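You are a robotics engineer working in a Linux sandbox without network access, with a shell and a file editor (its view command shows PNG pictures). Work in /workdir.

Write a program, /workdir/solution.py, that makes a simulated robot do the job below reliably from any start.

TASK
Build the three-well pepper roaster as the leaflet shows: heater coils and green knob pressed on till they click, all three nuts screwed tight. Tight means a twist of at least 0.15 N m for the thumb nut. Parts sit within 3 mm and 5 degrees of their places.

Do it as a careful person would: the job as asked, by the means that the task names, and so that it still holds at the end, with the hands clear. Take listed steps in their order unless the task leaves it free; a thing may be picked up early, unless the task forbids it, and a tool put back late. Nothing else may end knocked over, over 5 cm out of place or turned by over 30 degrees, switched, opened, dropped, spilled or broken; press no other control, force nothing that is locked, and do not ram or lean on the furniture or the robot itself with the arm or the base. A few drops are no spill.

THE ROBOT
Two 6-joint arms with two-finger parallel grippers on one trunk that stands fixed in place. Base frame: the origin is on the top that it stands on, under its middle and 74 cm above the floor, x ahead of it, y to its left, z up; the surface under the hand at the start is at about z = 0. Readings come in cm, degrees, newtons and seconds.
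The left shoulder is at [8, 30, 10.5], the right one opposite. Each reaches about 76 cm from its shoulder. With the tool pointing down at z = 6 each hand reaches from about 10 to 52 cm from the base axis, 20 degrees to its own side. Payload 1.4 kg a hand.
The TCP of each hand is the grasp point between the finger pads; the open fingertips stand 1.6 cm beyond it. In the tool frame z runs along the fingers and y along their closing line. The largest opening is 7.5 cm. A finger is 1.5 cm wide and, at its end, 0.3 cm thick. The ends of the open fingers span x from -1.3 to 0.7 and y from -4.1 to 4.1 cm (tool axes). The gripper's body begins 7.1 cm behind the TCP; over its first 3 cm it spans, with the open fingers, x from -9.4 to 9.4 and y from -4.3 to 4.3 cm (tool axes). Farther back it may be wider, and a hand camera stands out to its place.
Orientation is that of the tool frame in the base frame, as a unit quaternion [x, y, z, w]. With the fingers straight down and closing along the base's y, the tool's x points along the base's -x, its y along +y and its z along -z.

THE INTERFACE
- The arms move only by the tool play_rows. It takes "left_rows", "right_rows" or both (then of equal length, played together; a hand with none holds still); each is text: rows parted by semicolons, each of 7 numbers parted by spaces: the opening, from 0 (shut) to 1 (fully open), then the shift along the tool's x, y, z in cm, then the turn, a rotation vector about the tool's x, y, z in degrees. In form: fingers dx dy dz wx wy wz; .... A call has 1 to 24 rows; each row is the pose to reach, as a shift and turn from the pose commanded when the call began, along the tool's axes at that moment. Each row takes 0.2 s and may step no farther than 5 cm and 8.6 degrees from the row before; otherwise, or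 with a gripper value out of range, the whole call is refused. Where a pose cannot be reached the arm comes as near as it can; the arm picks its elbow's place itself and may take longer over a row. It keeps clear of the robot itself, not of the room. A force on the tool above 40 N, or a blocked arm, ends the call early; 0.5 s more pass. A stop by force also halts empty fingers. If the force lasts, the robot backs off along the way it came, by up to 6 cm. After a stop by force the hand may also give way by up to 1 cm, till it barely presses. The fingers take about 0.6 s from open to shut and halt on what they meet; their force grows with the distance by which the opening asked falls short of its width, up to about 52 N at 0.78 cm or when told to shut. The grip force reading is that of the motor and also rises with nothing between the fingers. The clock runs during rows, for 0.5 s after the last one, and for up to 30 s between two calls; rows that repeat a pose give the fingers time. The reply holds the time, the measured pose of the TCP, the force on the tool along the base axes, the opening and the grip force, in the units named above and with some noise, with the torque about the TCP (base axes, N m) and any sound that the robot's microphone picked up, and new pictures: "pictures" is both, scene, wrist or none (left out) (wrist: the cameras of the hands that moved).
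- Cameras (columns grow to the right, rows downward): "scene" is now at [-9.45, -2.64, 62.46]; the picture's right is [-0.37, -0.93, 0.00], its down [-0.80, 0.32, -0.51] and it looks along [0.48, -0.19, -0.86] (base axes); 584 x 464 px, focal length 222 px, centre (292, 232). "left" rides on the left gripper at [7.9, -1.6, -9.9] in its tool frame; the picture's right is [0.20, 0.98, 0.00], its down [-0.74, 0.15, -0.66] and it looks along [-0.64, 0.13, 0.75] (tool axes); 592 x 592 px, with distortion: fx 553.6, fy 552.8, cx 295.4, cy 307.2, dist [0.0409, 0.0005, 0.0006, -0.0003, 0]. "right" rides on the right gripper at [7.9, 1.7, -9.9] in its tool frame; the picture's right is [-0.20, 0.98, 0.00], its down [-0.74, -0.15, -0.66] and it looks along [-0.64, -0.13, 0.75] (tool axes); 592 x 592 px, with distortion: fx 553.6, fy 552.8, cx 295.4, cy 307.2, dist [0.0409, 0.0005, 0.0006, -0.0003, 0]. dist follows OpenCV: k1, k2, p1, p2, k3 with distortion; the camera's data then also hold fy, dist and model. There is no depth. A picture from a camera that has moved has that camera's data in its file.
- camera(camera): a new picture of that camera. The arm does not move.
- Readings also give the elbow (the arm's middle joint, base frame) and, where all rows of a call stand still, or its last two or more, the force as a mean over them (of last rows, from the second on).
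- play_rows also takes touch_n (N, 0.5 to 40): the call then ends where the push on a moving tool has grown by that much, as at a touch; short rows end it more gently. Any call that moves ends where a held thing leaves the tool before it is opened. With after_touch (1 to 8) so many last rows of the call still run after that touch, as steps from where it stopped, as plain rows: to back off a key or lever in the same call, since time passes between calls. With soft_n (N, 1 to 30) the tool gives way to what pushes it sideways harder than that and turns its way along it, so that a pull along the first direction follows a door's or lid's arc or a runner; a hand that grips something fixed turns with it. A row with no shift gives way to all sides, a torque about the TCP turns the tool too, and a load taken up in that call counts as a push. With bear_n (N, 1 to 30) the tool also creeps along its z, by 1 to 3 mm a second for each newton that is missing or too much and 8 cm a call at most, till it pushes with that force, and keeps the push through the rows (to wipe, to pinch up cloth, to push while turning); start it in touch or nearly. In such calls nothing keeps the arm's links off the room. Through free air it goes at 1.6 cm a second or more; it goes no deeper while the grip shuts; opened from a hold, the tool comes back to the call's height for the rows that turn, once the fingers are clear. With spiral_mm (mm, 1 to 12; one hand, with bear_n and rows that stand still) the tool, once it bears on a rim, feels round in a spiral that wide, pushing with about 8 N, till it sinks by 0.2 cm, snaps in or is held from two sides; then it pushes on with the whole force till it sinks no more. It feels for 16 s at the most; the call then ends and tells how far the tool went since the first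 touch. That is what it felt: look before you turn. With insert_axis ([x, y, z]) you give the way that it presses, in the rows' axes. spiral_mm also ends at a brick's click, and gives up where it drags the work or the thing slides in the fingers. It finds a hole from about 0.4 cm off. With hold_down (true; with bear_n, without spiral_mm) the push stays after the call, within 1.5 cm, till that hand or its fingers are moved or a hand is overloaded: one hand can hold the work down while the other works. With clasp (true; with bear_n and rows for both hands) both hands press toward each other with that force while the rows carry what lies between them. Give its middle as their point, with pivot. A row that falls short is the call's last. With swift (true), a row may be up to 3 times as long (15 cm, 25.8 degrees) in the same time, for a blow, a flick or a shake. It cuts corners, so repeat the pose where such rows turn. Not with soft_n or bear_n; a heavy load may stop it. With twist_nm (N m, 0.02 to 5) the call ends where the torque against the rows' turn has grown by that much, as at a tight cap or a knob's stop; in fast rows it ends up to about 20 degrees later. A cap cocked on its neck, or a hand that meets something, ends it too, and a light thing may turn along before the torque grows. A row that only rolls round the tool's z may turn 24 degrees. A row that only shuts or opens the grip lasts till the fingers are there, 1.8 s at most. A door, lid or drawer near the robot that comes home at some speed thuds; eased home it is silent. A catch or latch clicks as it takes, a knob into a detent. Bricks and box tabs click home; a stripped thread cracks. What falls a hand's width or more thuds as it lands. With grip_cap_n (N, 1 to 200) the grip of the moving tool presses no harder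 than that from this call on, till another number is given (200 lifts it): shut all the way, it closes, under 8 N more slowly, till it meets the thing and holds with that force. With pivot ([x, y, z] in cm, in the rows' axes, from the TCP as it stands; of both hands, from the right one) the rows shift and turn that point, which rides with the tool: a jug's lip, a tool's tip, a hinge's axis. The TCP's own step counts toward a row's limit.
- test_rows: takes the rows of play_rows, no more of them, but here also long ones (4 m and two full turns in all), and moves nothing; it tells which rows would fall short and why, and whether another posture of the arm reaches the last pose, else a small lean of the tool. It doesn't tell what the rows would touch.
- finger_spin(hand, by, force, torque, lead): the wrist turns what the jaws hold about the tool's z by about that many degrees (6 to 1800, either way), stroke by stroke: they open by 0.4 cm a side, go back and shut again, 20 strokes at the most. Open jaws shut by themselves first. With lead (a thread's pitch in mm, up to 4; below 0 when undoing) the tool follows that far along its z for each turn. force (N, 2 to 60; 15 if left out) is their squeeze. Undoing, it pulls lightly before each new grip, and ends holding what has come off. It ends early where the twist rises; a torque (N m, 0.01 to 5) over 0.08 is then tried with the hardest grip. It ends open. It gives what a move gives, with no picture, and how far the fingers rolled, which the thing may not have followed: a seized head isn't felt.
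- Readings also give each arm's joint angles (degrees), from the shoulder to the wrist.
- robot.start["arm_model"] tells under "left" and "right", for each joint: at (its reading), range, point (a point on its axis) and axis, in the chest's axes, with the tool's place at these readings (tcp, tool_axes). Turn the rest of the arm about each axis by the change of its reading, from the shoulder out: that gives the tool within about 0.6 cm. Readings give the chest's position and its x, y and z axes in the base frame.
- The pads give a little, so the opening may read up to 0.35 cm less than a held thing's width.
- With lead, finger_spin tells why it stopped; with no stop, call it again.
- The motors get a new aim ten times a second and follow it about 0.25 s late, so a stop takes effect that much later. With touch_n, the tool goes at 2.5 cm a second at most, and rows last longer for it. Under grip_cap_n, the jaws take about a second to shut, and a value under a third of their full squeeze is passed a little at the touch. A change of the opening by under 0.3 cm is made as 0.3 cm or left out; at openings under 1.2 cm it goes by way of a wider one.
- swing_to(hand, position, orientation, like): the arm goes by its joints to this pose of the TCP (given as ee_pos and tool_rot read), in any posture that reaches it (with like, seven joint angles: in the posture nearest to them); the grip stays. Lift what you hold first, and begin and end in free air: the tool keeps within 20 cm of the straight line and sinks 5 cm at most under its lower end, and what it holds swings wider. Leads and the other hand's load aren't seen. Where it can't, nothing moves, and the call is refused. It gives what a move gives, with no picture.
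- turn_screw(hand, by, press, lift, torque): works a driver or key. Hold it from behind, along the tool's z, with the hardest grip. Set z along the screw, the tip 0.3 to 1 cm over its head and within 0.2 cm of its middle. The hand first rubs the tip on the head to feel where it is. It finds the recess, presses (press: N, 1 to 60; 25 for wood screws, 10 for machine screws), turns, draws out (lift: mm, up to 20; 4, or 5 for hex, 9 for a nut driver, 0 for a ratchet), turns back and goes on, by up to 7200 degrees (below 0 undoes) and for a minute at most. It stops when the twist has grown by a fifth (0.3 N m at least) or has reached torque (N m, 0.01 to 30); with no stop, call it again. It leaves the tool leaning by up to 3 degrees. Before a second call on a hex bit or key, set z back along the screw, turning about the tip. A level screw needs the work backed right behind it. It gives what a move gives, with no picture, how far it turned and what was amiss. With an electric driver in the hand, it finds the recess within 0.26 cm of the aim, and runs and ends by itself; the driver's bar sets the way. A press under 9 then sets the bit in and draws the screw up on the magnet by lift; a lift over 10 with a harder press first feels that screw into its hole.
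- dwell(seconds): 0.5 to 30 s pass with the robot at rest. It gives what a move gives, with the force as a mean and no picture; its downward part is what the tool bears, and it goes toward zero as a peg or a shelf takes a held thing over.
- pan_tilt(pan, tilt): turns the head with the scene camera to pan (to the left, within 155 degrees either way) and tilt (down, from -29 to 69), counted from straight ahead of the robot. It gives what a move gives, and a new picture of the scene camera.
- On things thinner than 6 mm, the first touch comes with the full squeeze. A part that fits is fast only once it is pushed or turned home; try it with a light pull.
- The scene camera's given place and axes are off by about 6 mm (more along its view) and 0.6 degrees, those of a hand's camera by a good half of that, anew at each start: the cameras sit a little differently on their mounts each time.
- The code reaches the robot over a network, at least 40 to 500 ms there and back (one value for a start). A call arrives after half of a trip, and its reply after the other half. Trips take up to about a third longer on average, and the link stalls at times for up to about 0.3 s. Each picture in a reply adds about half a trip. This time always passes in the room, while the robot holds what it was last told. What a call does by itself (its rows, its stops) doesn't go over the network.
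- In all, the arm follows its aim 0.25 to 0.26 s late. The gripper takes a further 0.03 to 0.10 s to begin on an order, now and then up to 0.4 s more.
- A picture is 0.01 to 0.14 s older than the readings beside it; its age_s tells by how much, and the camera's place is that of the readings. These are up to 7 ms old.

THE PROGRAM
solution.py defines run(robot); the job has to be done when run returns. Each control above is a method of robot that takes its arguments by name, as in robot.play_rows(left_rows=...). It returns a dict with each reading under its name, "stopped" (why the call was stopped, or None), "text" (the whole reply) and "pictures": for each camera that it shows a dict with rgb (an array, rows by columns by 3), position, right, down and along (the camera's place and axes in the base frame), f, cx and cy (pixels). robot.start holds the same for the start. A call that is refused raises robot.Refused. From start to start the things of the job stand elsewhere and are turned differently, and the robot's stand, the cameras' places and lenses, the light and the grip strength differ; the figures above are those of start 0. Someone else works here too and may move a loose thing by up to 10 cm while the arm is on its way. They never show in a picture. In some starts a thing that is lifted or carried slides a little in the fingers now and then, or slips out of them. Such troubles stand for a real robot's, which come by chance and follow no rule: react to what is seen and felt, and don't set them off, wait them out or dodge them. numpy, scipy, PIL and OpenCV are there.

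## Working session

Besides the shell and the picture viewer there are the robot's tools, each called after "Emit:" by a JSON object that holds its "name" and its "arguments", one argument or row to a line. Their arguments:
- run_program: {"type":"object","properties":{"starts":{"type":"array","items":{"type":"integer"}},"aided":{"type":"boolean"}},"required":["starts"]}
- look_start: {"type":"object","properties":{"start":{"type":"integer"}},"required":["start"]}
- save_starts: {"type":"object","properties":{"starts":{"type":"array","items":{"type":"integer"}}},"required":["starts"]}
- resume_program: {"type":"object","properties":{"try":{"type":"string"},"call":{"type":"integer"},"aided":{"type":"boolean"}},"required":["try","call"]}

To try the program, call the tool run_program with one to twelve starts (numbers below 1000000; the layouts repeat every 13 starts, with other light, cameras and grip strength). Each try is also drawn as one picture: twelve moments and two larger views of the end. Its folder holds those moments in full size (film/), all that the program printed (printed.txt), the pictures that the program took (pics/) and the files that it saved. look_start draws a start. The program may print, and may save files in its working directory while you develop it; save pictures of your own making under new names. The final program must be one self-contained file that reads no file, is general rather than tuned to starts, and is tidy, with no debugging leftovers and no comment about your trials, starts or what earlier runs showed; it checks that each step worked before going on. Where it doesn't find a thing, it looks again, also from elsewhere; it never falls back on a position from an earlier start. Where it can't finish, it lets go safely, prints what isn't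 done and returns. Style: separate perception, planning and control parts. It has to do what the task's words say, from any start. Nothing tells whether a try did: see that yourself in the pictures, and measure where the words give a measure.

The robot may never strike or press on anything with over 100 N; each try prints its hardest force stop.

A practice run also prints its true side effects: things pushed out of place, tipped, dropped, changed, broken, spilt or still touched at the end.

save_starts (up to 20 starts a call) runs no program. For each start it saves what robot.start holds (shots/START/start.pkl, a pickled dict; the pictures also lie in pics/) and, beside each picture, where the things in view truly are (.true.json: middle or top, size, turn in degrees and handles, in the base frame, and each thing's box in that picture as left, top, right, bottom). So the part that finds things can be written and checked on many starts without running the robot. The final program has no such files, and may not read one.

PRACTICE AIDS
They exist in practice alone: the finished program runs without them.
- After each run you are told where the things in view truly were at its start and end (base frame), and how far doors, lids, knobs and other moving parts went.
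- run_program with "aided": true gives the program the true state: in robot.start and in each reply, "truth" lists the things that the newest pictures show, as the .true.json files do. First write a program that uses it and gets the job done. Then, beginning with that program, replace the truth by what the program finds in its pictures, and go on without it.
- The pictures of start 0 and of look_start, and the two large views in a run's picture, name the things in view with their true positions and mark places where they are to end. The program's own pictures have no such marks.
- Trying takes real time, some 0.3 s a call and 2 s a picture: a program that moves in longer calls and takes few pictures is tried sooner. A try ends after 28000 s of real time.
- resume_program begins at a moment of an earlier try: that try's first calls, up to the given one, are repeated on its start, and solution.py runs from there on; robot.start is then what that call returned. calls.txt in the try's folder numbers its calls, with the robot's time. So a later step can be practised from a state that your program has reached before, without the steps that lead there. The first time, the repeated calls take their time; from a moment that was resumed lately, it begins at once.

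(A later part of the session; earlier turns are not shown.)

View /tmp/m1.png

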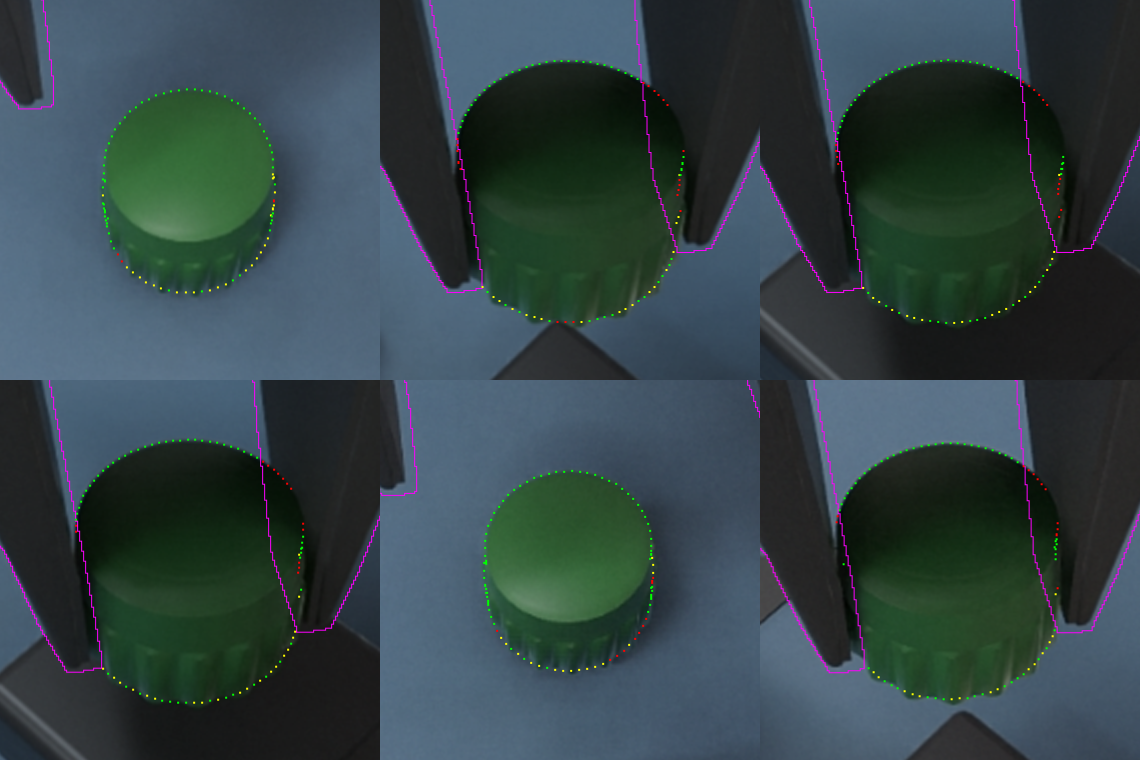

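```bash
cd /workdir/dev; cat p4_fit.py; cat sf.py
```

```text
EDGE_NOISE = 2.0


class Fit:
    """Result of laying an outline on a picture: the twist found, its covariance, and the share of edges seen."""

    def __init__(self, twist, spread, share=0.0, count=0.0, merit=-1e3):
        self.twist, self.spread, self.share, self.count, self.merit = twist, spread, share, count, merit


def _first_guesses(outline, pivot, root, count=3):
    """Slides the outline over the picture, the three ways in which it is least certain, and keeps the best twists."""
    if len(outline) < 8:
        return [np.zeros(6)]
    view, pick = outline.view, np.linspace(0, len(outline) - 1, min(len(outline), 200)).astype(int)
    points, pixels = outline.points[pick], outline.pixels[pick]
    flow = 100 * np.stack([view.project(carry(twist_motion(0.01 * column, pivot), points)) - pixels
                           for column in root.T], -1)
    _, sizes, ways = np.linalg.svd(flow.reshape(-1, 6) / np.sqrt(len(pick)), full_matrices=False)
    if sizes[0] < 2.5:
        return [np.zeros(6)]
    axes = [np.linspace(-2.6, 2.6, 2 * min(int(2.6 * size / 3.0), most) + 1) if size > 2 else np.zeros(1)
            for size, most in zip(sizes, (24, 24, 2))]
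    grid = np.stack(np.meshgrid(*axes, indexing="ij"), -1)
    draws = grid.reshape(-1, 3) @ ways[:3]
    spots = pixels[:, None] + (flow @ draws.T).transpose(0, 2, 1)
    soft = cv2.GaussianBlur(view.colour, (0, 0), 1.6)
    step = 2.8 * outline.normals[pick][:, None]
    change = view.sample(soft, spots + step) - view.sample(soft, spots - step)
    outline.contrast, outline.unsure = outline.contrast[pick], outline.unsure[pick]
    merit = np.tanh(outline.strength(change) / (0.4 * outline.expected[pick, None] + 6)) - 0.15
    merit = merit * (view.sight(spots) > outline.away[pick]) * np.where(outline.unsure, 0.4, 1.0)[:, None]
    merit = ndimage.gaussian_filter(merit.sum(0).reshape(grid.shape[:3]), (0.6, 0.6, 0)) * np.exp(-0.03 * (grid ** 2).sum(-1))
    peaks = np.flatnonzero(merit == ndimage.maximum_filter(merit, 3))
    peaks = peaks[np.argsort(-merit.ravel()[peaks])][:count]
    return [root @ draws[k] for k in peaks if merit.ravel()[k] >= 0.6 * merit.max()] or [np.zeros(6)]


def _refine(sketch, pivot, spread, twist, reaches):
    """Gauss-Newton steps that draw the outline onto the picture's edges, against the prior."""
    prior = np.linalg.inv(spread)
    for reach in reaches:
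        outline = sketch(twist_motion(twist, pivot), 1.0 if reach < 4 else 1.4, False)
        if not len(outline):
            return Fit(twist, spread)
        offsets, weights = outline.search(reach + outline.slack.mean() - 1)
        offsets, slopes = offsets / outline.slack, outline.slopes(pivot + twist[:3]) / outline.slack[:, None]
        step = np.zeros(6)
        for scale in np.geomspace(reach, max(0.3 * reach, 0.8), 5):
            trust = weights / (1 + ((offsets - slopes @ step) / scale) ** 2) ** 2 / (EDGE_NOISE * max(scale, 1.0)) ** 2
            normal = slopes.T @ (trust[:, None] * slopes) + prior
            step = np.linalg.solve(normal, slopes.T @ (trust * offsets) - prior @ twist)
        twist = np.r_[twist[:3] + step[:3], turn_vector(turn(step[3:]) @ turn(twist[3:]))]
    due = np.where(outline.unsure, 0.5, 1.0).sum()
    seen = (weights * np.exp(-0.5 * ((offsets - slopes @ step) / 1.2) ** 2)).sum()
    return Fit(twist, np.linalg.inv(normal), seen / due, seen, seen - 0.25 * due - 0.5 * twist @ prior @ twist)


def fit_outline(sketch, pivot, spread):
    """The twist about the pivot that lays `sketch(motion, coarseness, beyond)` best on its picture."""
    starts = _first_guesses(sketch(np.eye(4), 1.2, True), pivot, np.linalg.cholesky(spread))
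    best = max((_refine(sketch, pivot, spread, start, (8, 5, 4, 3)) for start in starts), key=lambda fit: fit.merit)
    return _refine(sketch, pivot, spread, best.twist, (3, 2.5))


# ======================================================================================
# Perception: searching a picture for a part that stands anywhere on the table
# ======================================================================================
TABLE_X, TABLE_Y = (1.0, 55.0), (-85.0, 62.0)
UNSEEN, FAINT = 0.3, (UNKNOWN, STEEL, SHADE, BRASS_SIDE, GREEN_SIDE)


def table_grid(step):
    return np.stack(np.meshgrid(np.arange(*TABLE_X, step), np.arange(*TABLE_Y, step), [0.0], indexing="ij"), -1)[:, :, 0]


def _tone(rgb):
    """Two measures of hue and one of brightness."""
    logs = np.log(rgb + 10.0)
    return np.stack([logs[..., 0] - logs[..., 1], logs[..., 2] - logs[..., 1], logs[..., 1]], -1)


def likeness(tones, material):
    """How much each pixel looks like a material, from 0 to 1."""
    tone = _tone(LOOKS[material])
    tolerance = np.r_[0.09 + 0.25 * np.abs(tone[:2]), 0.5]
    return np.exp(-0.5 * (((tones - tone) / tolerance) ** 2).sum(-1)).astype(np.float32)


def _probes(kind, elevation, yaw):
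    """Points on and just beside a part, with their materials, as seen from its +x side."""
    body = Body(SHAPES[kind], pose(rotation=about_z(yaw)))
    middle, axes = UP * body.height / 2, about_y(-elevation)
    steps = np.linspace(-1.25, 1.25, 25) * np.hypot(body.radius, body.height / 2)
    targets = middle + (steps[:, None, None] * axes[:, 1] + steps[None, :, None] * axes[:, 2]).reshape(-1, 3)
    eye = middle + 50 * axes[:, 0]
    distance, material = cast(eye, unit(targets - eye), [body])
    on_body = (material != MAT) & (material != UNKNOWN)
    square = on_body.reshape(25, 25)
    beside = (ndimage.binary_dilation(square, iterations=2) & ~ndimage.binary_dilation(square)).ravel()
    beside |= (ndimage.binary_fill_holes(square) & ~square).ravel()
    points = np.where(on_body[:, None], eye + unit(targets - eye) * distance[:, None], targets)
    groups = [(look, points[material == look]) for look in set(material[on_body]) if look not in FAINT]
    groups = [(look, found) for look, found in groups if len(found) >= 0.04 * on_body.sum()] + [(MAT, points[beside])]
    return [(look, found[np.linspace(0, len(found) - 1, min(len(found), 30)).astype(int)]) for look, found in groups]


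def likely_poses(view, kind, free, count):
    """Poses on the table at which the picture has this kind's colours, best first."""
    body = Body(SHAPES[kind], np.eye(4))
    grid = table_grid(np.clip(body.radius / 4.5, 0.3, 1.3))
    middles = grid + UP * body.height / 2
    sight = unit(view.eye - middles)
    usable = (view.depth(middles) > 5) & (np.abs(view.project(middles) - view.centre) < view.centre).all(-1) & free(grid)
    elevations = np.round(np.degrees(np.arcsin(sight[..., 2])) / 12) * 12
    tones, maps = _tone(cv2.GaussianBlur(view.rgb, (0, 0), 0.8)), {}
    scores, yaws = np.zeros(usable.shape), np.zeros(usable.shape)
    for elevation in np.unique(elevations[usable]):
        cells = usable & (elevations == elevation)
        toward = unit(sight[cells] * (1, 1, 0))
        axes = np.stack([toward, np.cross(UP, toward), np.broadcast_to(UP, toward.shape)], 1)
        for yaw in np.arange(0, PERIOD.get(kind, 20), 20):
            logs, weights, hidden = 0.0, 0.0, 0.0
            for look, points in _probes(kind, elevation, yaw):
                if look not in maps:
                    maps[look] = np.pad(np.where(view.hidden, UNSEEN, likeness(tones, look)), 1, constant_values=UNSEEN)
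                pixels = view.project(grid[cells][:, None] + points @ axes) + 1.5
                pixels = np.clip(pixels, 0, np.array(maps[look].shape[::-1]) - 1).astype(int)
                seen = maps[look][pixels[..., 1], pixels[..., 0]]
                weight = np.sqrt(len(points))
                logs, weights = logs + weight * np.log(seen.mean(1) + 0.02), weights + weight
                hidden = hidden + weight * np.isclose(seen, UNSEEN).mean(1)
            score = np.exp(logs / weights) * (hidden < 0.45 * weights)
            yaws[cells] = np.where(score > scores[cells], yaw + np.degrees(np.arctan2(toward[:, 1], toward[:, 0])),
                                   yaws[cells])
            scores[cells] = np.maximum(score, scores[cells])
    peaks = np.argwhere((scores == ndimage.maximum_filter(scores, 7)) & (scores > 0.3))
    peaks = sorted(map(tuple, peaks), key=lambda peak: -scores[peak])[:count]
    return [pose(grid[peak], about_z(yaws[peak])) for peak in peaks]


def box_showing(view, frame):
    """How well a view bears out the dark control box of a base at this pose, from -1 to 1."""
    spots = carry(frame, [SHAFT + (x, y, 2.2) for x in (-1.2, 0, 1.0) for y in (-1.1, 1.1)])
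    pixels = view.project(spots)
    tones = _tone(view.sample(view.rgb, pixels[None])[0])
    return np.mean((likeness(tones, BLACK) - likeness(tones, MAT)) * (view.sight(pixels) > 1e3))


from dv import *
from dv import _outline_points
from scipy.spatial import cKDTree
def gather(specs,kind,maxd=30):
    out=[]
    for f in specs:
        d=lf(f); W=d['world']; v=None
        for p in W.parts:
            if p.kind==kind and p.known and d['name']!='scene':
                if v is None: v=W.view(d['name'],d['picture']); W.mask_robot(v)
                if v.covers(p.body) and np.linalg.norm(carry(p.frame,UP*p.body.height/2)-v.eye)<maxd:
                    if W.find(v,p,least_share=0.35).good:
                        v2=copy.copy(v); v2.tag=f[-26:]; out.append([v2,p.frame,W.bodies([p])])
    return out
def shapefit(L,make,G,keys,iters=(5,4,3,3,2.5,2.5),sd=0.3):
    G=dict(G); G0=dict(G); n=len(keys)
    for reach in iters:
        H=np.eye(n)/sd**2; g=np.array([G0[k]-G[k] for k in keys])/sd**2; keep=[]; sh=[]
        for e in L:
            v,F,oth=e; b=Body(make(G),F); piv=carry(F,UP*b.height/2); o=body_outline(v,b,oth,3)
            if len(o)<20: keep.append(None); continue
            off,w=o.search(reach); w=w/(1+(off/(0.45*reach))**2)**2; A=o.slopes(piv); B=np.zeros((len(o),n)); sh.append((o.search(2.5)[1]*np.exp(-0.5*(off/1.2)**2)).sum()/np.where(o.unsure,0.5,1).sum())
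            for i,k in enumerate(keys):
                G2=dict(G); G2[k]+=0.001; P=_outline_points(v,Body(make(G2),F),3)[0]; dd,j=cKDTree(P).query(o.points)
                B[:,i]=np.where(dd<0.003,((v.project(P[j])-o.pixels)*o.normals).sum(1)/0.001,0)
            N=A.T@(w[:,None]*A)+np.diag([30,30,30,1,1,1.]); C=A.T@(w[:,None]*B); r=A.T@(w*off)
            H+=B.T@(w[:,None]*B)-C.T@np.linalg.solve(N,C); g+=B.T@(w*off)-C.T@np.linalg.solve(N,r); keep.append((N,C,r,piv))
        d=np.linalg.solve(H,g)
        for k,x in zip(keys,d): G[k]+=x
        for e,kk in zip(L,keep):
            if kk: e[1]=twist_motion(np.linalg.solve(kk[0],kk[2]-kk[1]@d),kk[3])@e[1]
    print(len(L),'views; share',np.percentile(sh,[0,25,50,100]),' '.join('%s=%.3f(%.3f)'%(k,G[k],s) for k,s in zip(keys,np.sqrt(np.diag(np.linalg.inv(H))))))
    return G
def files(*pats): return [f for p in pats for f in sorted(glob.glob('/workdir/runs/'+p+'.pkl'))]
def showfit(L,make,G,idx,cols=3,sc=1): sheet([draw(L[i][0],[body_outline(L[i][0],Body(make(G),L[i][1]),L[i][2],4)],sc,text=L[i][0].tag) for i in idx],cols)
```

```bash
cd /workdir/dev; cat p3_vision.py
```

```text
# ======================================================================================
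# Perception: cameras, and fitting the parts' outlines to the pictures
# ======================================================================================
OPPONENT = np.array([[0.25, 0.35, 0.15], [1.0, -1.0, 0.0], [0.5, 0.5, -1.0]])


class View:
    """One picture with its camera. `frame` has the picture's right, down and along as axes.

    `cover` holds for each pixel how far the camera sees before the robot is in the way.
    """

    def __init__(self, picture):
        axes = np.array([picture["right"], picture["down"], picture["along"]], float).T
        left, _, right = np.linalg.svd(axes)
        self.frame = pose(picture["position"], left @ right)
        self.focal = np.array([picture["f"], picture.get("fy", picture["f"])], float)
        self.centre = np.array([picture["cx"], picture["cy"]], float)
        self.bend = np.array(picture.get("dist", np.zeros(5)), float)
        self.rgb = np.asarray(picture["rgb"], np.float32)
        self.cover = np.full(self.rgb.shape[:2], np.inf, np.float32)
        self.camera = self.colour = None

    def mat_gain(self):
        """The gains that give the blue mat its usual colour, or None with too little of it in view."""
        red, green, blue = self.rgb[::3, ::3].reshape(-1, 3).T
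        mat = (blue > 1.25 * red) & (green > 1.08 * red) & (blue > 1.05 * green) & (blue > 70)
        if mat.mean() < 0.08:
            return None
        mat &= blue >= np.median(blue[mat])
        return LOOKS[MAT] / [np.median(channel[mat]) for channel in (red, green, blue)]

    def balance(self, gain):
        self.rgb = self.rgb * np.asarray(gain, np.float32)
        self.colour = cv2.GaussianBlur(self.rgb, (0, 0), 0.7) @ OPPONENT.T.astype(np.float32)

    @property
    def eye(self):
        return self.frame[:3, 3]

    def depth(self, points):
        return (np.asarray(points, float) - self.eye) @ self.frame[:3, 2]

    def project(self, points):
        local = (np.asarray(points, float) - self.eye) @ self.frame[:3, :3]
        flat = local[..., :2] / np.maximum(local[..., 2:], 0.5)
        square = np.minimum((flat ** 2).sum(-1, keepdims=True), 2.0)
        return flat * (1 + self.bend[0] * square + self.bend[1] * square ** 2) * self.focal + self.centre

    def rays(self, pixels):
        bent = (np.asarray(pixels, float) - self.centre) / self.focal
        flat = bent
        for _ in range(3):
            square = (flat ** 2).sum(-1, keepdims=True)
            flat = bent / (1 + self.bend[0] * square + self.bend[1] * square ** 2)
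        return unit(np.concatenate([flat, np.ones_like(flat[..., :1])], -1)) @ self.frame[:3, :3].T

    def on_level(self, pixels, height):
        rays = self.rays(pixels)
        return self.eye + rays * (height - self.eye[2]) / np.minimum(rays[..., 2:], -1e-3)

    @property
    def hidden(self):
        return self.cover < np.inf

    def sight(self, pixels, border=4):
        """How far the camera sees at these pixels: not at all outside the picture."""
        rows, columns = self.cover.shape
        inside = ((pixels > border) & (pixels < np.array([columns, rows]) - 1 - border)).all(-1)
        index = np.where(inside[..., None], np.round(pixels), 0).astype(int)
        return np.where(inside, self.cover[index[..., 1], index[..., 0]], 0.0)

    def covers(self, body):
        """Whether a fair share of a body lies in the picture."""
        middle = carry(body.frame, UP * body.height / 2)
        margin = 0.6 * max(body.radius, body.height / 2) * self.focal / max(self.depth(middle), 1)
        return self.depth(middle) > 2 and (np.abs(self.project(middle) - self.centre) < self.centre + margin).all()

    def silhouette(self, blocks=(), capsules=()):
        """The pixels that these blocks (rows of cross sections) and capsules cover."""
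        mask = np.zeros(self.cover.shape, np.uint8)
        for block in blocks:
            for piece in zip(block, block[1:]):
                piece = np.vstack(piece)
                if self.depth(piece).min() > 1:
                    cv2.fillConvexPoly(mask, cv2.convexHull(np.int32(16 * self.project(piece))), 1, shift=4)
        for start, end, radius in capsules:
            middles = np.linspace(start, end, 2 + int(3 * np.linalg.norm(end - start) / radius))
            for middle, depth in zip(middles, self.depth(middles)):
                if depth > radius:
                    size = self.focal[0] * radius * np.linalg.norm(middle - self.eye) / depth ** 2
                    cv2.circle(mask, tuple(int(v) for v in self.project(middle)), int(size), 1, -1)
        return mask

    def distances(self, blocks):
        """For each pixel, the distance to the nearest of these blocks."""
        result = np.full(self.cover.shape, np.inf, np.float32)
        for block in blocks:
            for piece in zip(block, block[1:]):
                rows, columns = np.nonzero(self.silhouette([piece]))
                planes = ConvexHull(np.vstack(piece)).equations
                along = self.rays(np.c_[columns, rows]) @ planes[:, :3].T
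                ahead = -(planes[:, :3] @ self.eye + planes[:, 3]) / np.minimum(along, -1e-6)
                farthest = np.linalg.norm(np.vstack(piece) - self.eye, axis=1).max()
                enter = np.clip(np.where(along < 0, ahead, 0).max(1, initial=0), 0, farthest)
                result[rows, columns] = np.minimum(result[rows, columns], enter)
        return result

    def sample(self, image, pixels):
        pixels = pixels.astype(np.float32)
        return cv2.remap(image, pixels[..., 0], pixels[..., 1], cv2.INTER_LINEAR, borderMode=cv2.BORDER_REPLICATE)


def _inside_cylinder(origin, rays, x, y, radius):
    """Where rays enter and leave an endless upright cylinder."""
    ox, oy = origin[0] - x, origin[1] - y
    a = rays[:, 0] ** 2 + rays[:, 1] ** 2 + 1e-12
    b = ox * rays[:, 0] + oy * rays[:, 1]
    square = b * b - a * (ox * ox + oy * oy - radius * radius)
    root = np.sqrt(np.maximum(square, 0))
    return np.where(square > 0, (-b - root) / a, np.inf), np.where(square > 0, (-b + root) / a, -np.inf)


def cast(eye, rays, bodies):
    """Distance and material of what each ray meets first."""
    distance = np.where(rays[:, 2] < -1e-3, -eye[2] / np.minimum(rays[:, 2], -1e-3), 1e3)
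    ground = eye + rays * distance[:, None]
    material = np.where((rays[:, 2] < -1e-3) & (ground[:, 0] < MAT_REACH), MAT, UNKNOWN)
    distance = distance + 3.0
    for body in bodies:
        origin = carry(inverse(body.frame), eye)
        local = rays @ body.frame[:3, :3]
        slope = np.where(np.abs(local[:, 2]) < 1e-9, 1e-9, local[:, 2])
        for solid in body.solids:
            enter, leave = _inside_cylinder(origin, local, solid.x, solid.y, solid.radius)
            low, high = (solid.foot - origin[2]) / slope, (solid.top - origin[2]) / slope
            face = np.minimum(low, high)
            hit, last = np.maximum(enter, face), np.minimum(leave, np.maximum(low, high))
            look = np.where(enter > face, solid.looks[1], solid.looks[0])
            for x, y, radius in solid.holes:
                enter, leave = _inside_cylinder(origin, local, x, y, radius)
                through = (enter < hit) & (hit < leave)
                hit, look = np.where(through, leave, hit), np.where(through, solid.looks[2], look)
            nearer = (hit < last) & (hit > 0) & (hit < distance)
            distance, material = np.where(nearer, hit, distance), np.where(nearer, look, material)
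    return distance, material


def _outline_points(view, body, spacing):
    """Points, tangents and roughness along a body's rims and silhouettes, about `spacing` pixels apart."""
    origin = carry(inverse(body.frame), view.eye)
    points, tangents, roughness = [], [], []
    for solid in body.solids:
        if not solid.outlined:
            continue
        offset = origin - [solid.x, solid.y, (solid.foot + solid.top) / 2]
        step = spacing * max(np.linalg.norm(offset) - solid.radius / 2, 4.0) / view.focal[0]
        circles = [(solid.x, solid.y, solid.radius + 0.002)] + [(x, y, r - 0.002) for x, y, r in solid.holes]
        for x, y, radius in circles:
            angles = np.linspace(0, 2 * np.pi, max(10, int(2 * np.pi * radius / step)), endpoint=False)
            for height in (solid.foot + 0.002, solid.top + 0.002):
                points.append(np.c_[x + radius * np.cos(angles), y + radius * np.sin(angles), 0 * angles + height])
                tangents.append(np.c_[-np.sin(angles), np.cos(angles), 0 * angles])
        away = np.hypot(offset[0], offset[1])
        if away > solid.radius * 1.05:
            count = max(1, int((solid.top - solid.foot) / step))
            heights = solid.foot + (np.arange(count) + 0.5) / count * (solid.top - solid.foot)
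            for side in (-1, 1):
                angle = np.arctan2(offset[1], offset[0]) + side * np.arccos(solid.radius / away)
                foot = np.array([solid.x, solid.y]) + (solid.radius + 0.002) * np.array([np.cos(angle), np.sin(angle)])
                points.append(np.c_[np.tile(foot, (count, 1)), heights])
                tangents.append(np.tile(UP, (count, 1)))
        roughness += [solid.rough] * (sum(map(len, points)) - len(roughness))
    return carry(body.frame, np.vstack(points)), np.vstack(tangents) @ body.frame[:3, :3].T, np.array(roughness)


class Outline:
    """The edges that something should show in a view, with the change of colour across each."""

    def __init__(self, view, points, normals, contrast, unsure, roughness=0.0):
        self.view, self.points, self.normals, self.unsure = view, points, normals, unsure
        self.pixels, self.contrast = view.project(points), unit(contrast)
        self.away = np.linalg.norm(points - view.eye, axis=1)[:, None]
        self.slack = np.hypot(1.0, roughness * view.focal[0] / self.away[:, 0])
        self.expected = np.where(unsure, 30.0, np.linalg.norm(contrast, axis=1))

    def __len__(self):
        return len(self.points)

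    def strength(self, change):
        """How well changes of colour (edge, position, channel) agree with the expected ones."""
        along = (change * self.contrast[:, None]).sum(-1)
        size = np.linalg.norm(change, axis=-1)
        agreeing = np.maximum(along, 0) ** 3 / (size ** 2 + 1e-6)
        return np.where(self.unsure[:, None], 0.6 * size, agreeing)

    def search(self, reach):
        """Offset along each normal to the best edge in the picture, and a weight for it."""
        steps = np.arange(-reach - 1.5, reach + 1.6, 0.5)
        spots = self.pixels[:, None] + steps[None, :, None] * self.normals[:, None]
        along = np.c_[self.normals[:, 1], -self.normals[:, 0]][:, None]
        colours = sum(self.view.sample(self.view.colour, spots + k * along) for k in (-1.5, 0, 1.5)) / 3
        strength = self.strength(colours[:, 4:] - colours[:, :-4]) * (self.view.sight(spots[:, 2:-2], 1) > self.away)
        steps = steps[2:-2]
        peak = (strength[:, 1:-1] >= strength[:, :-2]) & (strength[:, 1:-1] > strength[:, 2:])
        merit = np.tanh(strength[:, 1:-1] / (0.25 * self.expected[:, None] + 5))
        best = np.argmax(peak * merit * np.exp(-0.5 * (steps[1:-1] / (0.8 * reach)) ** 2), axis=1)
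        index = np.arange(len(best))
        before, at, after = (strength[index, best + k] for k in range(3))
        offset = steps[best + 1] + 0.25 * (before - after) / np.minimum(before - 2 * at + after, -1e-6)
        weight = peak[index, best] * np.clip((at - 3.0) / (0.12 * self.expected + 4), 0, 1)
        return np.where(weight > 0, offset, 0.0), weight * np.where(self.unsure, 0.5, 1.0)

    def slopes(self, pivot):
        """Pixels that each edge moves along its normal for each component of a twist about the pivot."""
        pull = np.stack([((self.view.project(self.points + 0.01 * axis) - self.pixels) * self.normals).sum(1)
                         for axis in np.eye(3)], 1) / 0.01
        return np.c_[pull, np.radians(np.cross(self.points - pivot, pull))]


def _normals(view, points, tangents):
    along = unit(view.project(points + 0.01 * tangents) - view.project(points))
    return np.c_[-along[:, 1], along[:, 0]]


def body_outline(view, body, others, spacing, beyond=False):
    """The edges of a body that the others leave in view; with `beyond`, also those just out of sight."""
    points, tangents, roughness = _outline_points(view, body, spacing)
    pixels = view.project(points)
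    away = np.linalg.norm(points - view.eye, axis=1)
    keep = (np.abs(pixels - view.centre) < view.centre + 60).all(-1) if beyond else view.sight(pixels) > away
    keep &= view.depth(points) > 2
    points, tangents, roughness, pixels, away = (found[keep] for found in (points, tangents, roughness, pixels, away))
    normals = _normals(view, points, tangents)
    rays = np.vstack([unit(points - view.eye), view.rays(pixels - 1.2 * normals), view.rays(pixels + 1.2 * normals)])
    distance, material = (found.reshape(3, -1) for found in cast(view.eye, rays, [body] + others))
    sight = view.sight(pixels)
    material = np.where((sight > away) & (sight < distance), BLACK, material)
    contrast = (LOOKS[material[2]] - LOOKS[material[1]]) @ OPPONENT.T
    unsure = SHINY[material[1]] | SHINY[material[2]]
    keep = ((distance[0] > away - 0.06) & (material[1] != material[2])
            & (unsure | (np.linalg.norm(contrast, axis=1) > 14)))
    return Outline(view, points[keep], normals[keep], contrast[keep], unsure[keep], roughness[keep])


def finger_outline(view, blocks, spacing):
    """The silhouette of the dark fingers' ends."""
    edges = [(block[level, k], block[level + 1, k]) for block in blocks for level in range(3) for k in range(4)]
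    edges += [(block[0, k], block[0, k - 1]) for block in blocks for k in range(4)]
    counts = [1 + int(40 * np.linalg.norm(end - start) / spacing) for start, end in edges]
    points = np.vstack([np.linspace(*edge, count + 2)[1:-1] for edge, count in zip(edges, counts)])
    normals = _normals(view, points, np.repeat([unit(end - start) for start, end in edges], counts, axis=0))
    mask, pixels = view.silhouette(blocks).astype(np.float32), view.project(points)
    step = (view.sample(mask, (pixels - 2.5 * normals)[None]) - view.sample(mask, (pixels + 2.5 * normals)[None]))[0]
    keep = (np.abs(step) > 0.8) & (view.sight(pixels) > 0)
    contrast = step[keep, None] * ((LOOKS[MAT] - LOOKS[BLACK]) @ OPPONENT.T * (1, 0.5, 0.5))
    return Outline(view, points[keep], normals[keep], contrast, np.zeros(keep.sum(), bool))
```

```bash
cd /workdir/dev; cat p5_world.py
```

```text
# ======================================================================================
# Perception: one Kalman filter over the errors of arms and cameras and the parts' poses
# ======================================================================================
class Belief:
    def __init__(self):
        self.mean, self.cov = np.zeros(0), np.zeros((0, 0))

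    def add(self, deviations):
        """New unknowns with these standard deviations. Gives their place in the state."""
        self.mean = np.r_[self.mean, np.zeros(len(deviations))]
        self.cov = block_diag(self.cov, np.diag(np.square(deviations)))
        return slice(len(self.mean) - len(deviations), len(self.mean))

    def fade(self, block, keep, root):
        """Keeps only a share of what is known about some unknowns, and adds noise to them."""
        keep = np.broadcast_to(keep, len(root))
        self.mean[block] *= keep
        self.cov[block] *= keep[:, None]
        self.cov[:, block] *= keep
        self.cov[block, block] += root @ root.T

    def learn(self, slopes, expected, fit):
        gain = self.cov @ slopes.T @ np.linalg.inv(expected)
        self.mean += gain @ fit.twist
        self.cov -= gain @ (expected - fit.spread) @ gain.T
        self.cov = (self.cov + self.cov.T) / 2


class Mounted:
    """Something that rides on a carrier, or stands fixed if it has none, at a pose that is not known exactly."""

    def __init__(self, belief, carrier, local, root):
        self.belief, self.block = belief, belief.add(np.zeros(6))
        self.mount(carrier, local, root)

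    def mount(self, carrier, local, root):
        self.carrier, self.local = carrier, local
        self.belief.fade(self.block, 0.0, root)

    def loosen(self, root):
        self.belief.fade(self.block, 1.0, root)

    @property
    def relative(self):
        return self.local @ twist_motion(self.belief.mean[self.block], ORIGIN)

    @property
    def frame(self):
        return self.relative if self.carrier is None else self.carrier.frame @ self.relative

    def slopes(self, pivot):
        """Its twist about the pivot for each unknown of the filter."""
        result = np.zeros((6, len(self.belief.mean))) if self.carrier is None else self.carrier.slopes(pivot)
        result[:, self.block] += frame_twists(self.frame, pivot)
        return result


class Hand:
    """Where a tool truly is: the joints are off their readings by offsets, bending, play and a changing rest."""
    WOBBLE = np.array([0.1, 0.1, 0.1, 0.18, 0.18, 0.18])

    def __init__(self, belief, side):
        self.belief, self.side = belief, side
        self.stand = Mounted(belief, None, pose(SHOULDER[side]), spread_of(0.35, 0.35))
        self.blocks = [belief.add(deviations) for deviations in
                       ([1.5] * 6, [0.2, 0.06, 0.06, 0.5, 0.7, 0.7], [0.2] * 6, self.WOBBLE)]
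        self.joints, self.lag, self.gap = None, np.zeros(6), WIDEST

    def read(self, joints, lag, gap):
        if self.joints is not None:
            keep = np.exp(-np.abs(joints - self.joints) / 15 - np.abs(joints - self.joints).max() / 60 - 0.003)
            self.belief.fade(self.blocks[-1], keep, np.diag(self.WOBBLE * np.sqrt(1 - keep ** 2)))
        self.joints, self.lag, self.gap = joints, lag, gap

    def _causes(self, joints, lag):
        torques = weight_torques(self.side, joints) + STIFFNESS * lag
        return [np.ones(6), torques, np.tanh(torques / (0.6 * STIFFNESS * FRICTION)), np.ones(6)]

    def errors(self, joints, lag=0.0):
        return sum(self.belief.mean[block] * cause for block, cause in zip(self.blocks, self._causes(joints, lag)))

    @property
    def footing(self):
        return self.stand.frame @ pose(-SHOULDER[self.side])

    @property
    def true_joints(self):
        return self.joints + self.errors(self.joints, self.lag)

    @property
    def frame(self):
        return self.footing @ tool_pose(self.side, self.true_joints)

    def slopes(self, pivot):
        result, twists = self.stand.slopes(pivot), joint_twists(self.side, self.joints, pivot)
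        for block, cause in zip(self.blocks, self._causes(self.joints, self.lag)):
            result[:, block] += twists * cause
        return result


class Part(Mounted):
    """A part on the table, in a hand or on the base. `play` is how it may shift unseen where it is now.

    It is `seated` once it sits on its `seat`, and `fast` once it needs no more pressing or turning.
    """

    def __init__(self, belief, kind):
        super().__init__(belief, None, np.eye(4), spread_of(0, 0))
        self.kind, self.known, self.play = kind, False, spread_of(0, 0)
        self.seat, self.seated, self.fast, self.failed_grasps = None, False, False, []

    @property
    def place(self):
        return self.frame[:3, 3]

    @property
    def body(self):
        return Body(SHAPES[self.kind], self.frame)

    def stand_at(self, frame, doubt):
        """Takes the part to stand upright on the table near this pose."""
        keyed = self.kind in PERIOD
        self.mount(None, pose(frame[:3, 3] * (1, 1, 0), about_z(bearing(frame[:3, 0]))),
                   spread_of((doubt, doubt, 0.01), (0.03, 0.03, 8.0 * keyed)))
        self.known, self.play = True, spread_of((0.1, 0.1, 0), (0, 0, 0.6 * keyed))

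    def ride(self, hand, relative):
        """Takes the part to be held. It can slide along the pads and swivel between them."""
        self.play = frame_twists(inverse(relative), ORIGIN) @ spread_of((0.07, 0.025, 0.07), (0.35, 0.9, 0.35))
        self.play[5] *= 1.0 if self.kind in PERIOD else 0.01
        self.mount(hand, relative, 1.5 * self.play)

    def sit_on(self, base, local):
        self.play = spread_of(0.06, (0.4, 0.4, 0.4 * (self.kind in PERIOD)))
        self.mount(base, local, self.play)


SPOTS = table_grid(2.0) + 0.7 * UP


class World:
    """All that the program knows about where things are."""

    def __init__(self):
        self.belief = Belief()
        self.hands = {side: Hand(self.belief, side) for side in SHOULDER}
        self.cameras = {side: Mounted(self.belief, self.hands[side], CAMERA_MOUNT[side], spread_of(0.28, 0.3))
                        for side in SHOULDER}
        self.cameras["scene"] = Mounted(self.belief, None, np.eye(4), spread_of((0.5, 0.5, 0.8), 0.5))
        self.gains = {name: np.ones(3) for name in self.cameras}
        self.parts = [Part(self.belief, kind) for kind, count in COUNTS.items() for _ in range(count)]
        self.base = self.parts[0]
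        self.uncalibrated, self.bounds = set(SHOULDER), (47.0, 50.0, -75.0)
        self.unsearched, self.vacated = np.ones(SPOTS.shape[:2]), []

    def bodies(self, without=()):
        return [part.body for part in self.parts if part.known and part not in without]

    def take_bounds(self):
        """The leaflet stands just behind the parts, and the room ends some way beside them."""
        bodies = self.bodies()
        self.bounds = (max([self.bounds[0]] + [body.place[0] + body.solids[0].radius - 0.5 for body in bodies]),
                       max([self.bounds[1]] + [body.place[1] + 18 for body in bodies]),
                       min([self.bounds[2]] + [body.place[1] - 25 for body in bodies]))

    def view(self, name, picture):
        """A picture, with its colours balanced and its camera where it is believed to be."""
        view = View(picture)
        gain = view.mat_gain()
        self.gains[name] = self.gains[name] if gain is None else gain
        view.balance(self.gains[name])
        view.camera = self.cameras[name]
        if name == "scene":
            view.camera.local = view.frame
        view.frame = view.camera.frame
        return view

    def mask_robot(self, view):
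        mask, cover = view.silhouette(), view.cover
        for side, hand in self.hands.items():
            blocks = [carry(hand.frame, block) for block in hand_blocks(side, hand.gap)]
            capsules = arm_capsules(side, hand.true_joints)
            if view.camera.carrier is hand:
                cover = view.distances(blocks[:-1])
            else:
                mask |= view.silhouette(blocks, capsules + [(SHOULDER[side] * (1, 1, 0), SHOULDER[side], 4.5)])
        view.cover = ndimage.minimum_filter(np.where(mask, 0, cover), 7 if view.camera.carrier else 3)

    def _measure(self, view, thing, pivot, size, sketch):
        """Fits an outline within what the filter allows."""
        slopes = thing.slopes(pivot) - view.camera.slopes(pivot)
        sight = pivot - view.eye
        pixel = np.linalg.norm(sight) / view.focal[0]
        noise = block_diag((0.015 + 0.35 * pixel) ** 2 * np.eye(3) + (0.35 * pixel / size) ** 2 * np.outer(sight, sight),
                           (0.05 + 30 * pixel / size) ** 2 * np.eye(3))
        expected = slopes @ self.belief.cov @ slopes.T + noise
        fit = fit_outline(sketch, pivot, expected)
        fit.slopes, fit.expected = slopes, expected
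        return fit

    def _accept(self, view, fit, least_share, least_count):
        """Learns from a fit if it is good."""
        fit.good = (fit.share >= least_share and fit.count >= least_count
                    and fit.twist @ np.linalg.solve(fit.expected, fit.twist) < 40)
        if fit.good:
            self.belief.learn(fit.slopes, fit.expected, fit)
            view.frame = view.camera.frame
        return fit.good

    def observe_fingers(self, view):
        """Learns how a hand's camera sits from where it shows its own fingers."""
        hand = view.camera.carrier
        frame, blocks = hand.frame, finger_blocks(hand.gap)

        def sketch(motion, coarseness, _):
            return finger_outline(view, [carry(motion @ frame, block) for block in blocks], 5 * coarseness)
        return self._accept(view, self._measure(view, hand, frame[:3, 3], 4.0, sketch), 0.6, 40)

    def _match(self, view, part):
        body, others = part.body, self.bodies(without=[part])
        middle = carry(body.frame, UP * body.height / 2)
        spacing = np.clip(0.2 * body.radius * view.focal[0] / np.linalg.norm(middle - view.eye), 1.5, 5.0)

        def sketch(motion, coarseness, beyond):
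            return body_outline(view, Body(body.solids, motion @ body.frame), others, spacing * coarseness, beyond)
        return self._measure(view, part, middle, max(body.radius, body.height / 2), sketch)

    def find(self, view, part, doubts=(0, 3, 9), least_share=0.45):
        """Looks for a part where it is believed to be, allowing for a shift only if that explains the picture better."""
        before, best = self.belief.cov.copy(), None
        for doubt in doubts:
            part.loosen(doubt * part.play)
            fit = self._match(view, part)
            if best is None or (fit.count > 1.15 * best.count + 3 and fit.share > best.share + 0.08):
                best, loosened = fit, self.belief.cov
            self.belief.cov = before.copy()
            if best.share > 0.62:
                break
        self.belief.cov = loosened
        if not self._accept(view, best, least_share, 10):
            self.belief.cov = before
        return best

    def edges_in_view(self, view, part):
        """About how many pixels of its outline a part should show."""
        if not (part.known and view.covers(part.body)):
            return 0
        spacing = np.clip(0.5 * part.body.radius * view.focal[0] / np.linalg.norm(part.place - view.eye), 2.0, 9.0)
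        return spacing * len(body_outline(view, part.body, self.bodies(without=[part]), spacing))

    def find_all(self, view, parts):
        """Observes those of the parts that show in a view, beginning with the one that shows most.

        Gives the fits of those that ought to show well.
        """
        edges, fits = {part: self.edges_in_view(view, part) for part in parts}, {}
        for part in sorted(parts, key=edges.get, reverse=True):
            if edges[part] >= 60:
                fits[part] = self.find(view, part, (0, 3) if edges[part] >= 400 or part.carrier is None else (0,))
        return {part: fit for part, fit in fits.items() if edges[part] >= (150 if view.camera.carrier else 90)}

    def built(self):
        return [part for part in self.parts if part.known and self.base in (part, part.carrier)]

    def lose(self, part):
        """Gives up where a part was believed to be, and makes the table round there due for a search."""
        self.vacated.append((part.kind, part.place))
        nearness = np.exp(-0.5 * (np.linalg.norm((SPOTS - part.place)[..., :2], axis=-1) / 8) ** 2)
        self.unsearched = np.maximum(self.unsearched, 0.15 + 10 * nearness)
        part.known = part.seated = part.fast = False

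    def check_loose(self, view, without=()):
        """Observes the parts on the table. Gives those that are not where they were, and are now lost."""
        fits = self.find_all(view, [part for part in self.parts[1:] if part.carrier is None and part not in without])
        gone = [part for part, fit in fits.items() if fit.share < 0.3]
        for part in gone:
            self.lose(part)
        return gone

    def note_searched(self, view):
        spots = SPOTS.reshape(-1, 3)
        away = np.linalg.norm(spots - view.eye, axis=1)
        seen = ((view.depth(spots) > 5) & (view.sight(view.project(spots), 25) > away)
                & (cast(view.eye, unit(spots - view.eye), self.bodies() + FEET)[0] > away - 0.5))
        left = np.clip(away / 150, 0.05, 1) ** 2 if view.camera.carrier else 0.4
        self.unsearched *= np.where(seen, left, 1.0).reshape(self.unsearched.shape)

    def likeliest_spot(self, part):
        """Where to look next for a part, or None if all has been searched."""
        near_base = np.exp(-(np.linalg.norm(SPOTS - self.base.place, axis=-1) / 50) ** 2) if self.base.known else 1.0
        chances = self.unsearched * near_base * self.free_for(part, SPOTS) * self.within_bounds(SPOTS, -2.0)
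        chances = ndimage.gaussian_filter(chances, 3.0, mode="constant")
        if chances.max() < 0.004:
            return None
        spot = SPOTS[np.unravel_index(np.argmax(chances), chances.shape)]
        self.unsearched *= 1 - 0.7 * np.exp(-0.5 * (np.linalg.norm(SPOTS - spot, axis=-1) / 7) ** 2)
        return spot

    def within_bounds(self, places, margin):
        back, left, right = self.bounds
        x, y = places[..., 0], places[..., 1]
        return (x > 8 + margin) & (x < back - margin) & (y < left - margin) & (y > right + margin)

    def free_for(self, part, places, margin=-0.8):
        """Whether the part could stand at each of these places, given the others."""
        radius = SHAPES[part.kind][0].radius
        free = np.all([np.linalg.norm(places - foot.place, axis=-1) > 5 + max(2 * margin, 0) for foot in FEET], axis=0)
        for other in self.parts:
            if other.known and other is not part and other.carrier is None:
                reach = other.body.radius if margin > 0 else SHAPES[other.kind][0].radius
                free &= np.linalg.norm(places - other.place, axis=-1) > radius + reach + margin
        return free

    def missing(self, *kinds):
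        return [part for part in self.parts if not part.known and (part.kind in kinds or not kinds)]

    def _try_at(self, view, part, frame):
        """Takes a part to stand near a pose, if the picture bears that out."""
        def merit(turned):
            part.stand_at(turned, 1.0)
            return self._match(view, part).merit
        if part.kind in PERIOD:
            frame = max((frame @ pose(rotation=about_z(yaw)) for yaw in range(0, 120, 20)), key=merit)
        part.stand_at(frame, 1.0)
        part.known = self.find(view, part, (0,), 0.55).good

    def search(self, view, kind):
        """Looks anywhere in the picture for the parts of this kind that are not known.

        A place from which such a part was lost is believed again only from a hand's camera.
        """
        missing = self.missing(kind)
        if not missing:
            return
        barred = [place for lost, place in self.vacated if lost == kind and view.camera.carrier is None]
        for frame in likely_poses(view, kind, lambda places: self.free_for(missing[0], places), len(missing) + 3):
            place = frame[:3, 3]
            if missing and self.free_for(missing[0], place) and all(flat_distance(place, old) > 1.5 for old in barred):
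                self._try_at(view, missing[0], frame)
                missing = self.missing(kind)

    def orient_base(self, view):
        """The bare base looks alike every third of a turn, but for its control box."""
        frames = [self.base.frame @ pose(rotation=about_z(yaw)) for yaw in (0, 120, 240)]
        showing = [box_showing(view, frame) for frame in frames]
        if self.base.known and max(showing) > showing[0] + 0.25:
            self.base.stand_at(frames[np.argmax(showing)], 0.5)
            self.find(view, self.base)
```

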